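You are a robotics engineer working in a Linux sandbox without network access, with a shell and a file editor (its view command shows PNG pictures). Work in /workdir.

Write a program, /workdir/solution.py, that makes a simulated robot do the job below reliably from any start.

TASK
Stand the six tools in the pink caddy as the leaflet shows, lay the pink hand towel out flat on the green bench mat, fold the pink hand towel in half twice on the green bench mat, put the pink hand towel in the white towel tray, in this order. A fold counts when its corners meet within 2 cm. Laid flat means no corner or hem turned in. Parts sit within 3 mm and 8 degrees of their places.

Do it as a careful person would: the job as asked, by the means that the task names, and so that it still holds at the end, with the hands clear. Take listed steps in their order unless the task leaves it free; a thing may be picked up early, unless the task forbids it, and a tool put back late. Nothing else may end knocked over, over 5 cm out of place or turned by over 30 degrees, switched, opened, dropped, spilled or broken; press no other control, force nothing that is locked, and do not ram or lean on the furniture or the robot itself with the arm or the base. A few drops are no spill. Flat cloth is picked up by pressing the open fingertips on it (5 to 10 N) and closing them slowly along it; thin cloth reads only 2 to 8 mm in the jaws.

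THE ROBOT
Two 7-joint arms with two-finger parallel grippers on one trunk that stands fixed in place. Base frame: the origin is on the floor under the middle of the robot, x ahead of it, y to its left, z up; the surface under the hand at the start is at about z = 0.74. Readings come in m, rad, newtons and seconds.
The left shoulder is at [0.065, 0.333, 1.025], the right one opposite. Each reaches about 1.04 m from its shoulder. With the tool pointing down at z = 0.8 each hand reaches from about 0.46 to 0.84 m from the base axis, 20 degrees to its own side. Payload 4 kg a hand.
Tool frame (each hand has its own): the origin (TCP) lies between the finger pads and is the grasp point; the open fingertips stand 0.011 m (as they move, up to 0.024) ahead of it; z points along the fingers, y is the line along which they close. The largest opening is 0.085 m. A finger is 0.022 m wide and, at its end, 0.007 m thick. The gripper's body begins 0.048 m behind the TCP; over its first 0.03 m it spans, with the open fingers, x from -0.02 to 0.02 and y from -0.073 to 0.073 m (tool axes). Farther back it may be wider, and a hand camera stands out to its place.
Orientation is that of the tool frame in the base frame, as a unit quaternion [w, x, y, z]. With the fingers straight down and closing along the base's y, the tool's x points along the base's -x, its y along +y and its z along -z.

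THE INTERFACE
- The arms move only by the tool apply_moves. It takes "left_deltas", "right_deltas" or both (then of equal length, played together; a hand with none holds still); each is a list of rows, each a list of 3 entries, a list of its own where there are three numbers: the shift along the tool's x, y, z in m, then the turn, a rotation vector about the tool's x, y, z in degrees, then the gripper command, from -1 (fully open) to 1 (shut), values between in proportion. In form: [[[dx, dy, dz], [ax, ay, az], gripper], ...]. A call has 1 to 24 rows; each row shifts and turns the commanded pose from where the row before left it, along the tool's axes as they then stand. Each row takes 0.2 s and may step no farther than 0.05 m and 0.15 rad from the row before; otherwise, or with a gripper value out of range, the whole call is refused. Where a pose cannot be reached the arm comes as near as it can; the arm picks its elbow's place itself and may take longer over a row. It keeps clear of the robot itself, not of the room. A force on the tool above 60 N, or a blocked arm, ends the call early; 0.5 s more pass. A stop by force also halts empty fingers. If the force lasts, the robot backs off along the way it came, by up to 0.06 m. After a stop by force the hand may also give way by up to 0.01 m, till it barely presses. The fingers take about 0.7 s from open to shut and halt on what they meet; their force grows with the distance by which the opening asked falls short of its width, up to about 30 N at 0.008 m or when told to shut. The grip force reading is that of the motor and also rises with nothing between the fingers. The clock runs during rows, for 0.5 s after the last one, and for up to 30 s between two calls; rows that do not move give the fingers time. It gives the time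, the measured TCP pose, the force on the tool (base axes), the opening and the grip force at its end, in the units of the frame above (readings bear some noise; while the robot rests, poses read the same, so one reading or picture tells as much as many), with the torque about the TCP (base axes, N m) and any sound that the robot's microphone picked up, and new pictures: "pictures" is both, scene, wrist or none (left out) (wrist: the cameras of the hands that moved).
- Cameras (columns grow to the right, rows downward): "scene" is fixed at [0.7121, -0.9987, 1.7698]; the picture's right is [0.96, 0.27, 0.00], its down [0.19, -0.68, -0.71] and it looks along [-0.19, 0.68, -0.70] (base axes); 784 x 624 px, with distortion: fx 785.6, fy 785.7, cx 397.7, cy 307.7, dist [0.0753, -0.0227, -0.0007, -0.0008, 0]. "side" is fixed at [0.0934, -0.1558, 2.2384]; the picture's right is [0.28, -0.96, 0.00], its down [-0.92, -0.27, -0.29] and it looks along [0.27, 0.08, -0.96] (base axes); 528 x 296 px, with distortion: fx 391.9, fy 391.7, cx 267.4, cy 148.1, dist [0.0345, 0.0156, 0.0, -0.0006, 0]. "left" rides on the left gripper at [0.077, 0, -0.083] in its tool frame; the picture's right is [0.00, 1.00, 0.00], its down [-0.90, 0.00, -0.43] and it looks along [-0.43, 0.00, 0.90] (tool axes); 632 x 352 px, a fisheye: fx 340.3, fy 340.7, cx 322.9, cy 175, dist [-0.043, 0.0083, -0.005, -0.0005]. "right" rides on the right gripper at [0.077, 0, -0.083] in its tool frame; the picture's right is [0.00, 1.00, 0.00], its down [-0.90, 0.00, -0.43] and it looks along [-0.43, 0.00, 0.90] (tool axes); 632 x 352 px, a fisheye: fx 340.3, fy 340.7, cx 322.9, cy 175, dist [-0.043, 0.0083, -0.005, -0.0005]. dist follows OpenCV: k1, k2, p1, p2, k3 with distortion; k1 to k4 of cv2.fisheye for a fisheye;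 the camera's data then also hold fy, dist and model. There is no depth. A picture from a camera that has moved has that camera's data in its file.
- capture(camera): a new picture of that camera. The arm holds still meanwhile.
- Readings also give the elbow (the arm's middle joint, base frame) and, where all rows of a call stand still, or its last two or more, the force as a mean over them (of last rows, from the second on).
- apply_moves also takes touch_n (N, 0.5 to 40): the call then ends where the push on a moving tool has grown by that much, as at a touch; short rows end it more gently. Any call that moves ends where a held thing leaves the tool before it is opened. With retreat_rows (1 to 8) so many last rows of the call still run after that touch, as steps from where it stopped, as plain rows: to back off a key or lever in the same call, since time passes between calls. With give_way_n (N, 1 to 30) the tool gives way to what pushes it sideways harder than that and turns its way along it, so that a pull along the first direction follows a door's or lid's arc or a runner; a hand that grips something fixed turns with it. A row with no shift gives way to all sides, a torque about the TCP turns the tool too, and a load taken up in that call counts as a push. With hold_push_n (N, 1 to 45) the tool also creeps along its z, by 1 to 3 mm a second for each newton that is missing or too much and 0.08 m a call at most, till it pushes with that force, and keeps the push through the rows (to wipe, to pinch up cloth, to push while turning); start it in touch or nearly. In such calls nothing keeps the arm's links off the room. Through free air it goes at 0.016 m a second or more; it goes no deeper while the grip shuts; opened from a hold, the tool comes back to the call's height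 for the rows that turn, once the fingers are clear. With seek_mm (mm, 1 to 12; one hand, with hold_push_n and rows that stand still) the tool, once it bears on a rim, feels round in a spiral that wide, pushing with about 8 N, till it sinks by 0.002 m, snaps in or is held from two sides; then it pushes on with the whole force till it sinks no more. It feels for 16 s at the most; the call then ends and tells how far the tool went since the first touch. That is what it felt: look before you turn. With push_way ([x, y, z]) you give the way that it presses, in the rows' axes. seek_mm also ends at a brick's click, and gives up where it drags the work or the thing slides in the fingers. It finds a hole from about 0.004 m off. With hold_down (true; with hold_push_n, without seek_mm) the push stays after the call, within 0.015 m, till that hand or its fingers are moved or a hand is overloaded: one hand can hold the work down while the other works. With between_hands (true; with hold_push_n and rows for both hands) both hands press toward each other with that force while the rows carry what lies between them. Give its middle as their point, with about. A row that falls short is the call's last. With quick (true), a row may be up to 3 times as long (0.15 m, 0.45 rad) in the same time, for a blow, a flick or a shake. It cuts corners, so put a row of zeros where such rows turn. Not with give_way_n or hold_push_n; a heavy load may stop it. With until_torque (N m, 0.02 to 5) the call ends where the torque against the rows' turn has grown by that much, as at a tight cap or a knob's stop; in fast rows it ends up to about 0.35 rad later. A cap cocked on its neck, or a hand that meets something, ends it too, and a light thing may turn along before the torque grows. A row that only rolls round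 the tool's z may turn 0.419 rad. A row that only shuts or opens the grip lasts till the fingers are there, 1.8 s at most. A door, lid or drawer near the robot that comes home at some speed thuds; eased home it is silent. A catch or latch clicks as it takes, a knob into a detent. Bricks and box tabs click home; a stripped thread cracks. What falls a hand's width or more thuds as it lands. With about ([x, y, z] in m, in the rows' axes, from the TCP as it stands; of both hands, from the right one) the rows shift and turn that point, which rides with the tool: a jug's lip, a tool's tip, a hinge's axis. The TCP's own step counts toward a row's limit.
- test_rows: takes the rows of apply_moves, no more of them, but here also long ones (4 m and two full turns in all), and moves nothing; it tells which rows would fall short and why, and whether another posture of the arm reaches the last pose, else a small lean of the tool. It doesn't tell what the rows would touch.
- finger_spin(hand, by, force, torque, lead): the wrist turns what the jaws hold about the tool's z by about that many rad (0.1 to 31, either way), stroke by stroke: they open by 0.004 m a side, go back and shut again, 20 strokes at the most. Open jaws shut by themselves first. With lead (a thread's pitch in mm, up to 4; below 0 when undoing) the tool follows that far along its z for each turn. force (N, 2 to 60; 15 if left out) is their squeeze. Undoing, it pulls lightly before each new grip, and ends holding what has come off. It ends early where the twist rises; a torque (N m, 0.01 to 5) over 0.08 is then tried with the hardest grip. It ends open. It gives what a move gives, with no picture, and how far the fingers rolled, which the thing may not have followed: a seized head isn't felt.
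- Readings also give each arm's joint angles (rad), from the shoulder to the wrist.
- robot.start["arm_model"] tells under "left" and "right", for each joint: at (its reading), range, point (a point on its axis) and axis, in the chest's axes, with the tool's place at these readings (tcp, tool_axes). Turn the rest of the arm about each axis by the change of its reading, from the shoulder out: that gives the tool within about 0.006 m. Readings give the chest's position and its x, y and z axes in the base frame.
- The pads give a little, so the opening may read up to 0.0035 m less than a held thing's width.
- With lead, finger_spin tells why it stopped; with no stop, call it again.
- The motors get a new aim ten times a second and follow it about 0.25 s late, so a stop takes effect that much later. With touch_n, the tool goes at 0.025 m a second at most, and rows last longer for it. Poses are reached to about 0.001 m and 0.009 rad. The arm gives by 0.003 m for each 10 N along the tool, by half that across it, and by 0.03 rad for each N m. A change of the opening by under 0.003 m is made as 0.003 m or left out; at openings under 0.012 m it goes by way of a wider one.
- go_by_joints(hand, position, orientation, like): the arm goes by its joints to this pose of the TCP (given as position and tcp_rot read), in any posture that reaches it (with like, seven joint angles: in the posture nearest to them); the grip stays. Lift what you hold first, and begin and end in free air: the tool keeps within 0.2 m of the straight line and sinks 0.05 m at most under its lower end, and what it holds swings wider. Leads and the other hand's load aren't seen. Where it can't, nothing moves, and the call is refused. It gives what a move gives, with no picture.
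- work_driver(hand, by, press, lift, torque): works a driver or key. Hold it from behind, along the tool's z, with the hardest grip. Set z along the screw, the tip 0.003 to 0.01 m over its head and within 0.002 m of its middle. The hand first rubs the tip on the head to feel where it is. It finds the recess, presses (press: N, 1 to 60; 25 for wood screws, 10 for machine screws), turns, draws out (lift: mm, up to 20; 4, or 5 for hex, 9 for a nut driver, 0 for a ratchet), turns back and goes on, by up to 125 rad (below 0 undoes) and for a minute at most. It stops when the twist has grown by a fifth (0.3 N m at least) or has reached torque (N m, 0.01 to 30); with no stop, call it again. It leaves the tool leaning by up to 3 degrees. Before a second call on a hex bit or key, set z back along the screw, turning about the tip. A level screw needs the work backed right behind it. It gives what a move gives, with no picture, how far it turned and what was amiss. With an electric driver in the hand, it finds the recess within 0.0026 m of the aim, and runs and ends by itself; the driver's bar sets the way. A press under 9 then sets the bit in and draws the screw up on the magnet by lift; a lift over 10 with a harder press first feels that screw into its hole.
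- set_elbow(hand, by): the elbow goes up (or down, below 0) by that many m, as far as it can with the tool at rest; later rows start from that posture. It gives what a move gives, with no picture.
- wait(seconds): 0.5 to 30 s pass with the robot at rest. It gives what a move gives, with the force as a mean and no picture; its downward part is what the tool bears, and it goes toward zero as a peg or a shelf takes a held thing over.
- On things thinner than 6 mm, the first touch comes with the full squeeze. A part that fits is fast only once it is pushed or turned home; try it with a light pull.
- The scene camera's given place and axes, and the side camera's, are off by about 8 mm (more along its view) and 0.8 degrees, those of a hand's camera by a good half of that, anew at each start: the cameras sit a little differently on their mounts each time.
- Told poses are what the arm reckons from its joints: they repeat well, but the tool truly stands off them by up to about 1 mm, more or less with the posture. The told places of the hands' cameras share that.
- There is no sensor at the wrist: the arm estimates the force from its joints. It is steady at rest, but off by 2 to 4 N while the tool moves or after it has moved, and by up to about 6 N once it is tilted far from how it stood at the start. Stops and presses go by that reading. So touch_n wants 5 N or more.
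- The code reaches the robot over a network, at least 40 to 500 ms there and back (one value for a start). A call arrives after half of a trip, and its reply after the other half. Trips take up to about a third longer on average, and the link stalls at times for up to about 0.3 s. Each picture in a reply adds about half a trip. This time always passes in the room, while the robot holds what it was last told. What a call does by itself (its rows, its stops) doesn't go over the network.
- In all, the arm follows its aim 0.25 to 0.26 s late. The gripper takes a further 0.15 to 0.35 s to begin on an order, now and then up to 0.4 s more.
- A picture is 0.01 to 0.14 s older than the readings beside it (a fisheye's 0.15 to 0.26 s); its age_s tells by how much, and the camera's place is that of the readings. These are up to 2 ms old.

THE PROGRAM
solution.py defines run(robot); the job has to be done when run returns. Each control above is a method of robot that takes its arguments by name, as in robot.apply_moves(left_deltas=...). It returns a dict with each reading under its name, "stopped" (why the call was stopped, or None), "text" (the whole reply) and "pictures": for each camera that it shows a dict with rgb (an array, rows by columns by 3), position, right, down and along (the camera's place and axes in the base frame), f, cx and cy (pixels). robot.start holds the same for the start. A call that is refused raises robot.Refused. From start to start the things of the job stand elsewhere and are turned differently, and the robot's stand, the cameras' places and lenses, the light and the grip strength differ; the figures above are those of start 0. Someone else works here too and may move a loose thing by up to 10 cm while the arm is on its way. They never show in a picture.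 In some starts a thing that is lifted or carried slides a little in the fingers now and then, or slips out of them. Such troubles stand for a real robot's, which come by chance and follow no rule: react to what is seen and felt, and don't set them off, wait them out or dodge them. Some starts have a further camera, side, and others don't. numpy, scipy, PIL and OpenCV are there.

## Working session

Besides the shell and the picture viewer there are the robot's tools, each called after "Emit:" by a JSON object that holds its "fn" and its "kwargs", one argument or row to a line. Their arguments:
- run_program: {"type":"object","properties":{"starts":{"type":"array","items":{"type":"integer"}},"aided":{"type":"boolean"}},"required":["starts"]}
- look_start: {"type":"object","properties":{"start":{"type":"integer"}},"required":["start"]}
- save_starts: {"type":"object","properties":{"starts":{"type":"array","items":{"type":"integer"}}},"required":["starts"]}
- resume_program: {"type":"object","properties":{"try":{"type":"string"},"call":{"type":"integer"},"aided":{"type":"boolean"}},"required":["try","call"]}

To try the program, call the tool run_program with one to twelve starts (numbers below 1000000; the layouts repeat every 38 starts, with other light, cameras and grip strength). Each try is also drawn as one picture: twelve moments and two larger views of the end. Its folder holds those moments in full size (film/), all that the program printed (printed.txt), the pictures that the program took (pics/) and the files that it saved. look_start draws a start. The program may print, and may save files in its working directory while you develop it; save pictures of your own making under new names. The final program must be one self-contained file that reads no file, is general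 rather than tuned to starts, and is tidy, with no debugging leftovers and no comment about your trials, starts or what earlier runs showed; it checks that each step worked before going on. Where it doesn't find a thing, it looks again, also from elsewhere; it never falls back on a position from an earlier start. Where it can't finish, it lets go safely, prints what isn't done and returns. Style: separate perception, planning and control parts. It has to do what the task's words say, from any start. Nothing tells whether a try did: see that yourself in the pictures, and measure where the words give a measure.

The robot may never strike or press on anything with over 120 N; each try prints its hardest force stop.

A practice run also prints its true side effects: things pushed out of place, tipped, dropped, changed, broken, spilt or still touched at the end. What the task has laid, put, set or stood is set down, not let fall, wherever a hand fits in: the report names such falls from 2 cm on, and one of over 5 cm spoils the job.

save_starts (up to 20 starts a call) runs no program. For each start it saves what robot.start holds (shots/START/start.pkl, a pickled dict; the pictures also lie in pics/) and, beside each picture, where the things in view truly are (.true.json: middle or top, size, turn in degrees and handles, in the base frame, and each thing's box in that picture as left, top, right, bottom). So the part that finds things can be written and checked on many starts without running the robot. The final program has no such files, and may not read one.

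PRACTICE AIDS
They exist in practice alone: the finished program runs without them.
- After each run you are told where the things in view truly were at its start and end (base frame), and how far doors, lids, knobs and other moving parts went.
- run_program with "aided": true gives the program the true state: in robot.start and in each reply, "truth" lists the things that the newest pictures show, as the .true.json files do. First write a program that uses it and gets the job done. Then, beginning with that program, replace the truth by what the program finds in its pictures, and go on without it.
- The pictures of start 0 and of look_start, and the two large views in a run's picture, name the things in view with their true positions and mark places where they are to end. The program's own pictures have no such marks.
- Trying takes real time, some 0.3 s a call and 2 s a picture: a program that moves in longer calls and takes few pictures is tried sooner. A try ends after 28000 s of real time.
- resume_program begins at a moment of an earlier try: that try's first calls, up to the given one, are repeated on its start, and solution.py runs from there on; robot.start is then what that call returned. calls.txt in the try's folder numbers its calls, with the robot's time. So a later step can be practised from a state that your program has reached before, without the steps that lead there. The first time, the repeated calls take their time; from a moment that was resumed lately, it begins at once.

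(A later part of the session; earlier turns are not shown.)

Emit:
{"fn": "run_program", "kwargs": {
  "starts": [0,3,8,21,40,48,56,43,88,90,99,96],
  "aided": true
}}

```text
start 0: the program ran to its end; ended at 343 s after 119 calls; force stops 0; side effects: none; picture: runs/022_start0/film.png
truly, at the start (base frame, m): manicure caddy middle [0.533, 0.343, 0.76], turned -109.0 degrees; almond oil bottle middle [0.381, 0.247, 0.784], turned -99.0 degrees; shine block middle [0.368, 0.167, 0.789], turned -99.0 degrees; glass nail file middle [0.375, 0.206, 0.806], turned -99.0 degrees; dusting brush middle [0.293, 0.296, 0.789], turned 137.0 degrees; corrector pen middle [0.39, 0.287, 0.8], turned -99.0 degrees; balm stick middle [0.395, 0.327, 0.781], turned -99.0 degrees; pink hand towel middle [0.462, -0.126, 0.759], its own corners [[0.44, -0.096, 0.743], [0.394, -0.217, 0.743], [0.635, -0.175, 0.743], [0.504, 0.025, 0.745]], 44% lying open; green bench mat top [0.488, -0.07, 0.74], turned -90.0 degrees; towel tray top [0.527, -0.32, 0.744], turned -100.0 degrees; left manicure caddy parts board middle [0.385, 0.267, 0.752], turned -99.0 degrees; white towel tray middle [0.527, -0.32, 0.755], turned -100.0 degrees
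truly, at the end (base frame, m): manicure caddy middle [0.533, 0.343, 0.76], turned -109.0 degrees; almond oil bottle middle [0.381, 0.247, 0.784], turned -99.0 degrees; shine block middle [0.368, 0.167, 0.789], turned -99.0 degrees; glass nail file middle [0.375, 0.206, 0.806], turned -99.0 degrees; dusting brush middle [0.293, 0.296, 0.789], turned 137.0 degrees; corrector pen middle [0.39, 0.287, 0.8], turned -99.0 degrees; balm stick middle [0.395, 0.327, 0.781], turned -99.0 degrees; pink hand towel middle [0.531, -0.287, 0.763], its own corners [[0.556, -0.363, 0.747], [0.565, -0.345, 0.747], [0.617, -0.29, 0.747], [0.602, -0.359, 0.752]], 24% lying open; green bench mat top [0.488, -0.07, 0.74], turned -90.0 degrees; towel tray top [0.527, -0.32, 0.744], turned -100.0 degrees; white towel tray middle [0.527, -0.32, 0.755], turned -100.0 degrees

start 3: the program ran to its end; ended at 289 s after 97 calls; force stops 0; side effects: none; picture: runs/022_start3/film.png
truly, at the start (base frame, m): manicure caddy middle [0.706, 0.182, 0.76], turned 149.0 degrees; almond oil bottle middle [0.453, 0.327, 0.78], turned 55.0 degrees; shine block middle [0.527, 0.119, 0.789], turned -86.0 degrees; glass nail file middle [0.524, 0.159, 0.806], turned -86.0 degrees; dusting brush middle [0.563, 0.326, 0.789], turned 120.0 degrees; corrector pen middle [0.52, 0.241, 0.8], turned -86.0 degrees; balm stick middle [0.516, 0.281, 0.781], turned -86.0 degrees; pink hand towel middle [0.632, -0.148, 0.756], its own corners [[0.62, -0.109, 0.743], [0.563, -0.224, 0.743], [0.741, -0.284, 0.743], [0.751, -0.019, 0.746]], 49% lying open; green bench mat top [0.638, -0.12, 0.74], turned -90.0 degrees; towel tray top [0.656, -0.426, 0.744], turned -115.0 degrees;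 left manicure caddy parts board middle [0.52, 0.221, 0.752], turned -86.0 degrees; white towel tray middle [0.656, -0.426, 0.755], turned -115.0 degrees
truly, at the end (base frame, m): manicure caddy middle [0.706, 0.182, 0.76], turned 149.0 degrees; almond oil bottle middle [0.453, 0.327, 0.78], turned 55.0 degrees; shine block middle [0.527, 0.119, 0.789], turned -86.0 degrees; glass nail file middle [0.524, 0.159, 0.806], turned -86.0 degrees; dusting brush middle [0.563, 0.326, 0.789], turned 120.0 degrees; corrector pen middle [0.52, 0.241, 0.8], turned -86.0 degrees; balm stick middle [0.516, 0.281, 0.781], turned -86.0 degrees; pink hand towel middle [0.66, -0.41, 0.762], its own corners [[0.676, -0.501, 0.749], [0.649, -0.483, 0.754], [0.746, -0.443, 0.747], [0.707, -0.491, 0.75]], 23% lying open; green bench mat top [0.638, -0.12, 0.74], turned -90.0 degrees; towel tray top [0.656, -0.426, 0.744], turned -115.0 degrees; white towel tray middle [0.656, -0.426, 0.755], turned -115.0 degrees

start 8: the program ran to its end; ended at 327 s after 125 calls; force stops 0; side effects: none; picture: runs/022_start8/film.png
truly, at the start (base frame, m): manicure caddy middle [0.575, 0.276, 0.76], turned 84.0 degrees; almond oil bottle middle [0.408, 0.289, 0.784], turned -90.0 degrees; shine block middle [0.355, 0.313, 0.785], turned 0.0 degrees; glass nail file middle [0.408, 0.248, 0.806], turned -90.0 degrees; dusting brush middle [0.467, 0.341, 0.789], turned -90.0 degrees; corrector pen middle [0.409, 0.33, 0.8], turned -90.0 degrees; balm stick middle [0.408, 0.37, 0.781], turned -90.0 degrees; pink hand towel middle [0.475, -0.088, 0.76], its own corners [[0.477, -0.051, 0.743], [0.402, -0.155, 0.743], [0.6, -0.199, 0.743], [0.529, 0.027, 0.757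]], 38% lying open; green bench mat top [0.538, -0.02, 0.74], turned -90.0 degrees; towel tray top [0.532, -0.347, 0.744], turned -68.0 degrees; left manicure caddy parts board middle [0.408, 0.31, 0.752], turned -90.0 degrees; white towel tray middle [0.532, -0.347, 0.755], turned -68.0 degrees
truly, at the end (base frame, m): manicure caddy middle [0.575, 0.276, 0.76], turned 84.0 degrees; almond oil bottle middle [0.408, 0.289, 0.784], turned -90.0 degrees; shine block middle [0.355, 0.313, 0.785], turned 0.0 degrees; glass nail file middle [0.408, 0.248, 0.806], turned -90.0 degrees; dusting brush middle [0.467, 0.341, 0.789], turned -90.0 degrees; corrector pen middle [0.409, 0.33, 0.8], turned -90.0 degrees; balm stick middle [0.408, 0.37, 0.781], turned -90.0 degrees; pink hand towel middle [0.525, -0.338, 0.762], its own corners [[0.593, -0.385, 0.749], [0.565, -0.385, 0.751], [0.594, -0.356, 0.747], [0.62, -0.349, 0.771]], 24% lying open; green bench mat top [0.538, -0.02, 0.74], turned -90.0 degrees; towel tray top [0.532, -0.347, 0.744], turned -68.0 degrees; white towel tray middle [0.532, -0.347, 0.755], turned -68.0 degrees

start 21: the program ran to its end; ended at 271 s after 96 calls; force stops 0; side effects: none; picture: runs/022_start21/film.png
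truly, at the start (base frame, m): manicure caddy middle [0.625, 0.325, 0.76], turned 109.0 degrees; almond oil bottle middle [0.4, 0.407, 0.78], turned 159.0 degrees; shine block middle [0.518, 0.265, 0.785], turned 115.0 degrees; glass nail file middle [0.458, 0.298, 0.806], turned -90.0 degrees; dusting brush middle [0.511, 0.49, 0.789], turned 99.0 degrees; corrector pen middle [0.459, 0.38, 0.8], turned -90.0 degrees; balm stick middle [0.458, 0.42, 0.781], turned -90.0 degrees; pink hand towel middle [0.568, -0.018, 0.757], its own corners [[0.559, 0.007, 0.743], [0.502, -0.093, 0.744], [0.713, -0.047, 0.743], [0.604, 0.098, 0.754]], 38% lying open; green bench mat top [0.588, 0.03, 0.74], turned -90.0 degrees; towel tray top [0.548, -0.299, 0.744], turned -115.0 degrees; left manicure caddy parts board middle [0.458, 0.36, 0.752], turned -90.0 degrees; white towel tray middle [0.548, -0.299, 0.755], turned -115.0 degrees
truly, at the end (base frame, m): manicure caddy middle [0.625, 0.325, 0.76], turned 109.0 degrees; almond oil bottle middle [0.4, 0.407, 0.78], turned 159.0 degrees; shine block middle [0.518, 0.265, 0.785], turned 115.0 degrees; glass nail file middle [0.458, 0.298, 0.806], turned -90.0 degrees; dusting brush middle [0.511, 0.49, 0.789], turned 99.0 degrees; corrector pen middle [0.459, 0.38, 0.8], turned -90.0 degrees; balm stick middle [0.458, 0.42, 0.781], turned -90.0 degrees; pink hand towel middle [0.493, -0.03, 0.755], its own corners [[0.532, -0.11, 0.766], [0.499, -0.102, 0.756], [0.574, -0.097, 0.743], [0.573, -0.013, 0.787]], 26% lying open; green bench mat top [0.588, 0.03, 0.74], turned -90.0 degrees; towel tray top [0.548, -0.299, 0.744], turned -115.0 degrees; white towel tray middle [0.548, -0.299, 0.755], turned -115.0 degrees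; manicure caddy leaflet middle [0.91, 0.073, 0.873], turned -106.0 degrees; left manicure caddy parts board middle [0.458, 0.36, 0.752], turned -90.0 degrees
Not done: the right hand has no clear way.

start 40: the program ran to its end; ended at 268 s after 101 calls; force stops 0; side effects: none; picture: runs/022_start40/film.png
truly, at the start (base frame, m): manicure caddy middle [0.634, 0.36, 0.76], turned 92.0 degrees; almond oil bottle middle [0.563, 0.181, 0.78], turned 1.0 degrees; shine block middle [0.45, 0.292, 0.785], turned 38.0 degrees; glass nail file middle [0.508, 0.248, 0.806], turned -90.0 degrees; dusting brush middle [0.558, 0.289, 0.789], turned 0.0 degrees; corrector pen middle [0.509, 0.33, 0.8], turned -90.0 degrees; balm stick middle [0.508, 0.37, 0.781], turned -90.0 degrees; pink hand towel middle [0.6, -0.009, 0.756], its own corners [[0.589, 0.02, 0.743], [0.533, -0.082, 0.743], [0.734, -0.068, 0.743], [0.705, 0.129, 0.745]], 44% lying open; green bench mat top [0.638, -0.02, 0.74], turned -90.0 degrees; towel tray top [0.631, -0.383, 0.744], turned -94.0 degrees; left manicure caddy parts board middle [0.508, 0.31, 0.752], turned -90.0 degrees; white towel tray middle [0.631, -0.383, 0.755], turned -94.0 degrees
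truly, at the end (base frame, m): manicure caddy middle [0.634, 0.36, 0.76], turned 92.0 degrees; almond oil bottle middle [0.563, 0.181, 0.78], turned 1.0 degrees; shine block middle [0.45, 0.292, 0.785], turned 38.0 degrees; glass nail file middle [0.508, 0.248, 0.806], turned -90.0 degrees; dusting brush middle [0.558, 0.289, 0.789], turned 0.0 degrees; corrector pen middle [0.509, 0.33, 0.8], turned -90.0 degrees; balm stick middle [0.508, 0.37, 0.781], turned -90.0 degrees; pink hand towel middle [0.626, -0.303, 0.761], its own corners [[0.652, -0.384, 0.79], [0.61, -0.225, 0.759], [0.622, -0.272, 0.743], [0.715, -0.335, 0.758]], 31% lying open; green bench mat top [0.638, -0.02, 0.74], turned -90.0 degrees; towel tray top [0.631, -0.383, 0.744], turned -94.0 degrees; white towel tray middle [0.631, -0.383, 0.755], turned -94.0 degrees

start 48: the program ran to its end; ended at 314 s after 121 calls; force stops 0; side effects: none; picture: runs/022_start48/film.png
truly, at the start (base frame, m): manicure caddy middle [0.56, 0.397, 0.76], turned -105.0 degrees; almond oil bottle middle [0.337, 0.382, 0.753], turned -105.0 degrees; shine block middle [0.435, 0.205, 0.789], turned -90.0 degrees; glass nail file middle [0.435, 0.245, 0.806], turned -90.0 degrees; dusting brush middle [0.437, 0.41, 0.793], turned -91.0 degrees; corrector pen middle [0.437, 0.327, 0.8], turned -90.0 degrees; balm stick middle [0.436, 0.367, 0.781], turned -90.0 degrees; pink hand towel middle [0.464, -0.031, 0.756], its own corners [[0.452, 0.0, 0.743], [0.395, -0.101, 0.743], [0.597, -0.092, 0.743], [0.571, 0.104, 0.745]], 43% lying open; green bench mat top [0.538, -0.02, 0.74], turned -90.0 degrees; towel tray top [0.473, -0.375, 0.744], turned -80.0 degrees; left manicure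 caddy parts board middle [0.436, 0.307, 0.752], turned -91.0 degrees
truly, at the end (base frame, m): manicure caddy middle [0.56, 0.397, 0.76], turned -105.0 degrees; almond oil bottle middle [0.337, 0.382, 0.753], turned -105.0 degrees; shine block middle [0.435, 0.205, 0.789], turned -90.0 degrees; glass nail file middle [0.435, 0.245, 0.806], turned -90.0 degrees; dusting brush middle [0.437, 0.41, 0.793], turned -91.0 degrees; corrector pen middle [0.437, 0.327, 0.8], turned -90.0 degrees; balm stick middle [0.436, 0.367, 0.781], turned -90.0 degrees; pink hand towel middle [0.487, -0.27, 0.761], its own corners [[0.503, -0.418, 0.764], [0.564, -0.224, 0.743], [0.585, -0.154, 0.743], [0.567, -0.294, 0.766]], 35% lying open; green bench mat top [0.538, -0.02, 0.74], turned -90.0 degrees; towel tray top [0.473, -0.375, 0.744], turned -80.0 degrees; white towel tray middle [0.473, -0.375, 0.755], turned -80.0 degrees

start 56: the program ran to its end; ended at 302 s after 119 calls; force stops 0; side effects: none; picture: runs/022_start56/film.png
truly, at the start (base frame, m): manicure caddy middle [0.724, 0.253, 0.76], turned 26.0 degrees; almond oil bottle middle [0.607, 0.149, 0.753], turned -180.0 degrees; shine block middle [0.448, 0.208, 0.785], turned 39.0 degrees; glass nail file middle [0.508, 0.198, 0.806], turned -90.0 degrees; dusting brush middle [0.556, 0.395, 0.789], turned 15.0 degrees; corrector pen middle [0.51, 0.28, 0.8], turned -90.0 degrees; balm stick middle [0.508, 0.32, 0.781], turned -90.0 degrees; pink hand towel middle [0.619, -0.099, 0.759], its own corners [[0.61, -0.077, 0.743], [0.555, -0.181, 0.743], [0.772, -0.168, 0.743], [0.656, 0.017, 0.748]], 36% lying open; green bench mat top [0.638, -0.07, 0.74], turned -90.0 degrees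; towel tray top [0.633, -0.356, 0.744], turned -62.0 degrees; left manicure caddy parts board middle [0.508, 0.26, 0.752], turned -90.0 degrees
truly, at the end (base frame, m): manicure caddy middle [0.724, 0.253, 0.76], turned 26.0 degrees; almond oil bottle middle [0.607, 0.149, 0.753], turned -180.0 degrees; shine block middle [0.448, 0.208, 0.785], turned 39.0 degrees; glass nail file middle [0.508, 0.198, 0.806], turned -90.0 degrees; dusting brush middle [0.556, 0.395, 0.789], turned 15.0 degrees; corrector pen middle [0.51, 0.28, 0.8], turned -90.0 degrees; balm stick middle [0.508, 0.32, 0.781], turned -90.0 degrees; pink hand towel middle [0.605, -0.312, 0.769], its own corners [[0.644, -0.353, 0.817], [0.642, -0.359, 0.747], [0.617, -0.239, 0.743], [0.659, -0.275, 0.77]], 26% lying open; green bench mat top [0.638, -0.07, 0.74], turned -90.0 degrees; towel tray top [0.633, -0.356, 0.744], turned -62.0 degrees; white towel tray middle [0.633, -0.356, 0.755], turned -62.0 degrees

start 43: the program crashed; ended at 220 s after 79 calls; force stops 0; side effects: none; picture: runs/022_start43/film.png
truly, at the start (base frame, m): manicure caddy middle [0.731, 0.299, 0.76], turned 70.0 degrees; almond oil bottle middle [0.576, 0.391, 0.78], turned -121.0 degrees; shine block middle [0.502, 0.172, 0.785], turned -177.0 degrees; glass nail file middle [0.571, 0.16, 0.806], turned -92.0 degrees; dusting brush middle [0.578, 0.325, 0.793], turned -92.0 degrees; corrector pen middle [0.576, 0.242, 0.8], turned -92.0 degrees; balm stick middle [0.576, 0.282, 0.781], turned -92.0 degrees; pink hand towel middle [0.614, -0.074, 0.759], its own corners [[0.59, -0.046, 0.743], [0.582, -0.171, 0.743], [0.776, -0.06, 0.743], [0.604, 0.065, 0.765]], 38% lying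 open; green bench mat top [0.688, -0.07, 0.74], turned -90.0 degrees; towel tray top [0.65, -0.36, 0.744], turned -91.0 degrees; left manicure caddy parts board middle [0.574, 0.222, 0.752], turned -92.0 degrees; white towel tray middle [0.65, -0.36, 0.755], turned -91.0 degrees
truly, at the end (base frame, m): manicure caddy middle [0.731, 0.299, 0.76], turned 70.0 degrees; almond oil bottle middle [0.576, 0.391, 0.78], turned -121.0 degrees; shine block middle [0.502, 0.172, 0.785], turned -177.0 degrees; glass nail file middle [0.571, 0.16, 0.806], turned -92.0 degrees; dusting brush middle [0.578, 0.325, 0.793], turned -92.0 degrees; corrector pen middle [0.576, 0.242, 0.8], turned -92.0 degrees; balm stick middle [0.576, 0.282, 0.781], turned -92.0 degrees; pink hand towel middle [0.602, -0.086, 0.748], its own corners [[0.62, 0.049, 0.755], [0.615, -0.229, 0.756], [0.683, -0.219, 0.743], [0.687, 0.056, 0.743]], 50% lying open; green bench mat top [0.688, -0.07, 0.74], turned -90.0 degrees; towel tray top [0.65, -0.36, 0.744], turned -91.0 degrees; white towel tray middle [0.65, -0.36, 0.755], turned -91.0 degrees
Traceback (most recent call last):
  File "solution.py", line 2220, in run
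    TowelJob(bench).run()
    ~~~~~~~~~~~~~~~~~~~^^
  File "solution.py", line 2208, in run
    self.turn_over(*plan_second_fold(self.arounds(), sheet, second))
    ~~~~~~~~~~~~~~^^^^^^^^^^^^^^^^^^^^^^^^^^^^^^^^^^^^^^^^^^^^^^^^^^
TypeError: <run_path>._wrap.<locals>.g() argument after * must be an iterable, not NoneType

start 88: the program crashed; ended at 236 s after 83 calls; force stops 0; side effects: none; picture: runs/022_start88/film.png
truly, at the start (base frame, m): manicure caddy middle [0.592, 0.484, 0.76], turned -60.0 degrees; almond oil bottle middle [0.357, 0.526, 0.78], turned 89.0 degrees; shine block middle [0.432, 0.415, 0.789], turned -88.0 degrees; glass nail file middle [0.43, 0.455, 0.806], turned -88.0 degrees; dusting brush middle [0.352, 0.409, 0.789], turned 175.0 degrees; corrector pen middle [0.429, 0.537, 0.8], turned -88.0 degrees; balm stick middle [0.426, 0.577, 0.781], turned -88.0 degrees; pink hand towel middle [0.574, 0.147, 0.759], its own corners [[0.567, 0.175, 0.743], [0.518, 0.07, 0.743], [0.723, 0.109, 0.743], [0.606, 0.26, 0.751]], 34% lying open; green bench mat top [0.538, 0.18, 0.74], turned -90.0 degrees; towel tray top [0.509, -0.12, 0.744], turned -83.0 degrees; left manicure caddy parts board middle [0.428, 0.517, 0.752], turned -88.0 degrees; white towel tray middle [0.509, -0.12, 0.755], turned -83.0 degrees
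truly, at the end (base frame, m): manicure caddy middle [0.592, 0.484, 0.76], turned -60.0 degrees; almond oil bottle middle [0.357, 0.526, 0.78], turned 89.0 degrees; shine block middle [0.432, 0.415, 0.789], turned -88.0 degrees; glass nail file middle [0.43, 0.455, 0.806], turned -88.0 degrees; dusting brush middle [0.352, 0.409, 0.789], turned 175.0 degrees; corrector pen middle [0.429, 0.537, 0.8], turned -88.0 degrees; balm stick middle [0.426, 0.577, 0.781], turned -88.0 degrees; pink hand towel middle [0.51, 0.192, 0.748], its own corners [[0.535, 0.335, 0.757], [0.532, 0.059, 0.758], [0.581, 0.044, 0.743], [0.609, 0.316, 0.745]], 50% lying open; green bench mat top [0.538, 0.18, 0.74], turned -90.0 degrees; towel tray top [0.509, -0.12, 0.744], turned -83.0 degrees; white towel tray middle [0.509, -0.12, 0.755], turned -83.0 degrees
Traceback (most recent call last):
  File "solution.py", line 2220, in run
    TowelJob(bench).run()
    ~~~~~~~~~~~~~~~~~~~^^
  File "solution.py", line 2208, in run
    self.turn_over(*plan_second_fold(self.arounds(), sheet, second))
    ~~~~~~~~~~~~~~^^^^^^^^^^^^^^^^^^^^^^^^^^^^^^^^^^^^^^^^^^^^^^^^^^
TypeError: <run_path>._wrap.<locals>.g() argument after * must be an iterable, not NoneType

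start 90: the program ran to its end; ended at 321 s after 121 calls; force stops 0; side effects: none; picture: runs/022_start90/film.png
truly, at the start (base frame, m): manicure caddy middle [0.577, 0.325, 0.76], turned -120.0 degrees; almond oil bottle middle [0.351, 0.444, 0.78], turned -56.0 degrees; shine block middle [0.413, 0.226, 0.789], turned -89.0 degrees; glass nail file middle [0.412, 0.266, 0.806], turned -89.0 degrees; dusting brush middle [0.351, 0.297, 0.789], turned -169.0 degrees; corrector pen middle [0.412, 0.348, 0.8], turned -89.0 degrees; balm stick middle [0.41, 0.388, 0.781], turned -89.0 degrees; pink hand towel middle [0.454, -0.056, 0.757], its own corners [[0.444, -0.033, 0.743], [0.388, -0.128, 0.743], [0.597, -0.116, 0.743], [0.569, 0.078, 0.744]], 44% lying open; green bench mat top [0.538, -0.02, 0.74], turned -90.0 degrees; towel tray top [0.543, -0.302, 0.744], turned -78.0 degrees; left manicure caddy parts board middle [0.411, 0.328, 0.752], turned -89.0 degrees; white towel tray middle [0.543, -0.302, 0.755], turned -78.0 degrees
truly, at the end (base frame, m): manicure caddy middle [0.577, 0.325, 0.76], turned -120.0 degrees; almond oil bottle middle [0.351, 0.444, 0.78], turned -56.0 degrees; shine block middle [0.413, 0.226, 0.789], turned -89.0 degrees; glass nail file middle [0.412, 0.266, 0.806], turned -89.0 degrees; dusting brush middle [0.351, 0.297, 0.789], turned -169.0 degrees; corrector pen middle [0.412, 0.348, 0.8], turned -89.0 degrees; balm stick middle [0.41, 0.388, 0.781], turned -89.0 degrees; pink hand towel middle [0.509, -0.222, 0.763], its own corners [[0.641, -0.292, 0.747], [0.487, -0.188, 0.756], [0.564, -0.174, 0.745], [0.465, -0.156, 0.778]], 34% lying open; green bench mat top [0.538, -0.02, 0.74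], turned -90.0 degrees; towel tray top [0.543, -0.302, 0.744], turned -78.0 degrees; white towel tray middle [0.543, -0.302, 0.755], turned -78.0 degrees

start 99: the program ran to its end; ended at 332 s after 123 calls; force stops 0; side effects: none; picture: runs/022_start99/film.png
truly, at the start (base frame, m): manicure caddy middle [0.523, 0.567, 0.76], turned 123.0 degrees; almond oil bottle middle [0.257, 0.461, 0.753], turned 90.0 degrees; shine block middle [0.413, 0.329, 0.785], turned -108.0 degrees; glass nail file middle [0.358, 0.398, 0.806], turned -90.0 degrees; dusting brush middle [0.35, 0.597, 0.789], turned 115.0 degrees; corrector pen middle [0.359, 0.48, 0.8], turned -90.0 degrees; balm stick middle [0.358, 0.52, 0.781], turned -90.0 degrees; pink hand towel middle [0.402, 0.11, 0.759], its own corners [[0.399, 0.151, 0.743], [0.329, 0.045, 0.743], [0.527, -0.002, 0.743], [0.43, 0.203, 0.751]], 37% lying open; green bench mat top [0.488, 0.13, 0.74], turned -90.0 degrees; towel tray top [0.479, -0.223, 0.744], turned -76.0 degrees; left manicure caddy parts board middle [0.358, 0.46, 0.752], turned -90.0 degrees; white towel tray middle [0.479, -0.223, 0.755], turned -76.0 degrees
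truly, at the end (base frame, m): manicure caddy middle [0.523, 0.567, 0.76], turned 123.0 degrees; almond oil bottle middle [0.257, 0.461, 0.753], turned 90.0 degrees; shine block middle [0.413, 0.329, 0.785], turned -108.0 degrees; glass nail file middle [0.358, 0.398, 0.806], turned -90.0 degrees; dusting brush middle [0.35, 0.597, 0.789], turned 115.0 degrees; corrector pen middle [0.359, 0.48, 0.8], turned -90.0 degrees; balm stick middle [0.358, 0.52, 0.781], turned -90.0 degrees; pink hand towel middle [0.478, -0.194, 0.761], its own corners [[0.527, -0.259, 0.759], [0.508, -0.254, 0.752], [0.542, -0.149, 0.747], [0.574, -0.233, 0.747]], 24% lying open; green bench mat top [0.488, 0.13, 0.74], turned -90.0 degrees; towel tray top [0.479, -0.223, 0.744], turned -76.0 degrees; white towel tray middle [0.479, -0.223, 0.755], turned -76.0 degrees

start 96: the program ran to its end; ended at 343 s after 122 calls; force stops 0; side effects: none; picture: runs/022_start96/film.png
truly, at the start (base frame, m): manicure caddy middle [0.5, 0.222, 0.76], turned 86.0 degrees; almond oil bottle middle [0.308, 0.189, 0.784], turned -90.0 degrees; shine block middle [0.248, 0.203, 0.785], turned 133.0 degrees; glass nail file middle [0.308, 0.148, 0.806], turned -90.0 degrees; dusting brush middle [0.368, 0.261, 0.789], turned -24.0 degrees; corrector pen middle [0.309, 0.23, 0.8], turned -90.0 degrees; balm stick middle [0.308, 0.27, 0.781], turned -90.0 degrees; pink hand towel middle [0.37, -0.181, 0.758], its own corners [[0.367, -0.139, 0.743], [0.286, -0.239, 0.743], [0.471, -0.261, 0.755], [0.497, -0.067, 0.744]], 40% lying open; green bench mat top [0.438, -0.12, 0.74], turned -90.0 degrees; towel tray top [0.415, -0.416, 0.744], turned -62.0 degrees; white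 towel tray middle [0.415, -0.416, 0.755], turned -62.0 degrees; left manicure caddy parts board middle [0.308, 0.21, 0.752], turned -90.0 degrees; manicure caddy leaflet middle [0.788, -0.12, 0.873], turned -72.0 degrees
truly, at the end (base frame, m): manicure caddy middle [0.5, 0.222, 0.76], turned 86.0 degrees; almond oil bottle middle [0.308, 0.189, 0.784], turned -90.0 degrees; shine block middle [0.248, 0.203, 0.785], turned 133.0 degrees; glass nail file middle [0.308, 0.148, 0.806], turned -90.0 degrees; dusting brush middle [0.368, 0.261, 0.789], turned -24.0 degrees; corrector pen middle [0.309, 0.23, 0.8], turned -90.0 degrees; balm stick middle [0.308, 0.27, 0.781], turned -90.0 degrees; pink hand towel middle [0.404, -0.396, 0.763], its own corners [[0.481, -0.439, 0.747], [0.442, -0.454, 0.755], [0.474, -0.342, 0.747], [0.499, -0.412, 0.757]], 23% lying open; green bench mat top [0.438, -0.12, 0.74], turned -90.0 degrees; towel tray top [0.415, -0.417, 0.744], turned -62.0 degrees; white towel tray middle [0.415, -0.417, 0.755], turned -62.0 degrees
```

```bash
cd /workdir; python3 dev/st.py '022_*'
```

```text
0 0.44 |w0 g4/4 0.94 |w180 g4/4 1.0 |F1 w0 g4/4 0.52 L-67,-8 R-68,-10 |F2 w-90 g10/8 0.27 +7,-71 +6,-47 -14,+0 =74 ^36 |L4 w-101 g14 0.24 +64,-41 +83,-47 +71,-2 =95 ^49
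3 0.49 |w0 g4/5 1.0 |F1 w-1 g4/4 0.52 L-72,-10 R-72,-8 |F2 w-91 g8/5 0.28 +12,-72 +19,-60 -4,-17 =73 ^42 |L4 w-116 g18 0.23 +78,-70 +82,-38 +60,-15 =105 ^47
8 0.38 |w0 g3/4 0.98 |w180 g4/5 1.0 |F1 w0 g4/4 0.51 L-61,-7 R-68,-7 |F2 w-90 g7/8 0.27 +7,-66 +16,-45 -10,-1 =67 ^38 |L4 w-67 g18 0.24 +16,-38 +26,-12 +3,+27 =66 ^56
21 0.38 |w0 g7/6 0.87 |w180 g4/4 1.0 |F1 w0 g4/4 0.53 L-60,-9 R-73,-8 |F2 w-89 g8/8 [the right hand has no clear way]
40 0.44 |w0 g5/4 1.0 |F1 w1 g4/4 0.52 L-69,-8 R-67,-9 |F2 w-87 g10/10 0.26 +11,-67 -67,-65 -113,-10 =136 ^64 |L4 w-95 g12 0.31 -46,-16 +109,+39 +56,+98 =164 ^50
43 0.38 |w0 g7/4 0.95 |w180 g4/4 1.0 |F1 w0 g4/4 0.5 L-67,-7 R-68,-10
48 0.43 |w0 g5/11 0.9 |w180 g5/5 1.0 |F1 w-1 g4/4 0.51 L-58,-8 R-73,-11 |F2 w-91 g13/8 0.27 +19,-72 -32,-55 -133,-24 =159 ^61 |L4 w-79 g12 0.35 +65,-33 +245,-129 +134,-43 =276 ^50
56 0.36 |w3 g7/4 0.95 |w183 g4/4 1.0 |F1 w3 g4/4 0.52 L-52,-12 R-67,-14 |F2 w-88 g8/8 0.26 +5,-66 -67,-60 -103,+11 =133 ^59 |L4 w-61 g12 0.26 +117,-35 +113,-31 +52,+20 =123 ^77
88 0.34 |w0 g7/3 0.98 |w180 g4/4 1.0 |F1 w1 g4/4 0.5 L-74,+20 R-49,+16
90 0.44 |w0 g4/6 0.94 |w180 g4/4 1.0 |F1 w0 g4/5 0.5 L-43,-20 R-74,-19 |F2 w-90 g9/7 0.31 +16,-75 +8,-33 -195,-97 =218 ^53 |L4 w-78 g7 0.34 -2,-78 +131,+51 -38,-93 =222 ^52
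96 0.4 |w0 g4/7 0.98 |w180 g4/5 SLIP 1.0 |F1 w1 g4/4 0.52 L-67,-6 R-65,-6 |F2 w-90 g13/8 0.27 +6,-65 +11,-41 -17,+2 =71 ^39 |L4 w-61 g19 0.23 +83,-82 +89,-40 +73,-11 =116 ^51
99 0.37 |w0 g6/4 0.89 |w180 g4/4 1.0 |F1 w0 g4/4 0.51 L-63,-11 R-70,-12 |F2 w-91 g9/4 0.26 +20,-67 +26,-49 +4,-1 =70 ^40 |L4 w-75 g15 0.24 +93,-60 +102,-43 +89,+9 =111 ^50
```

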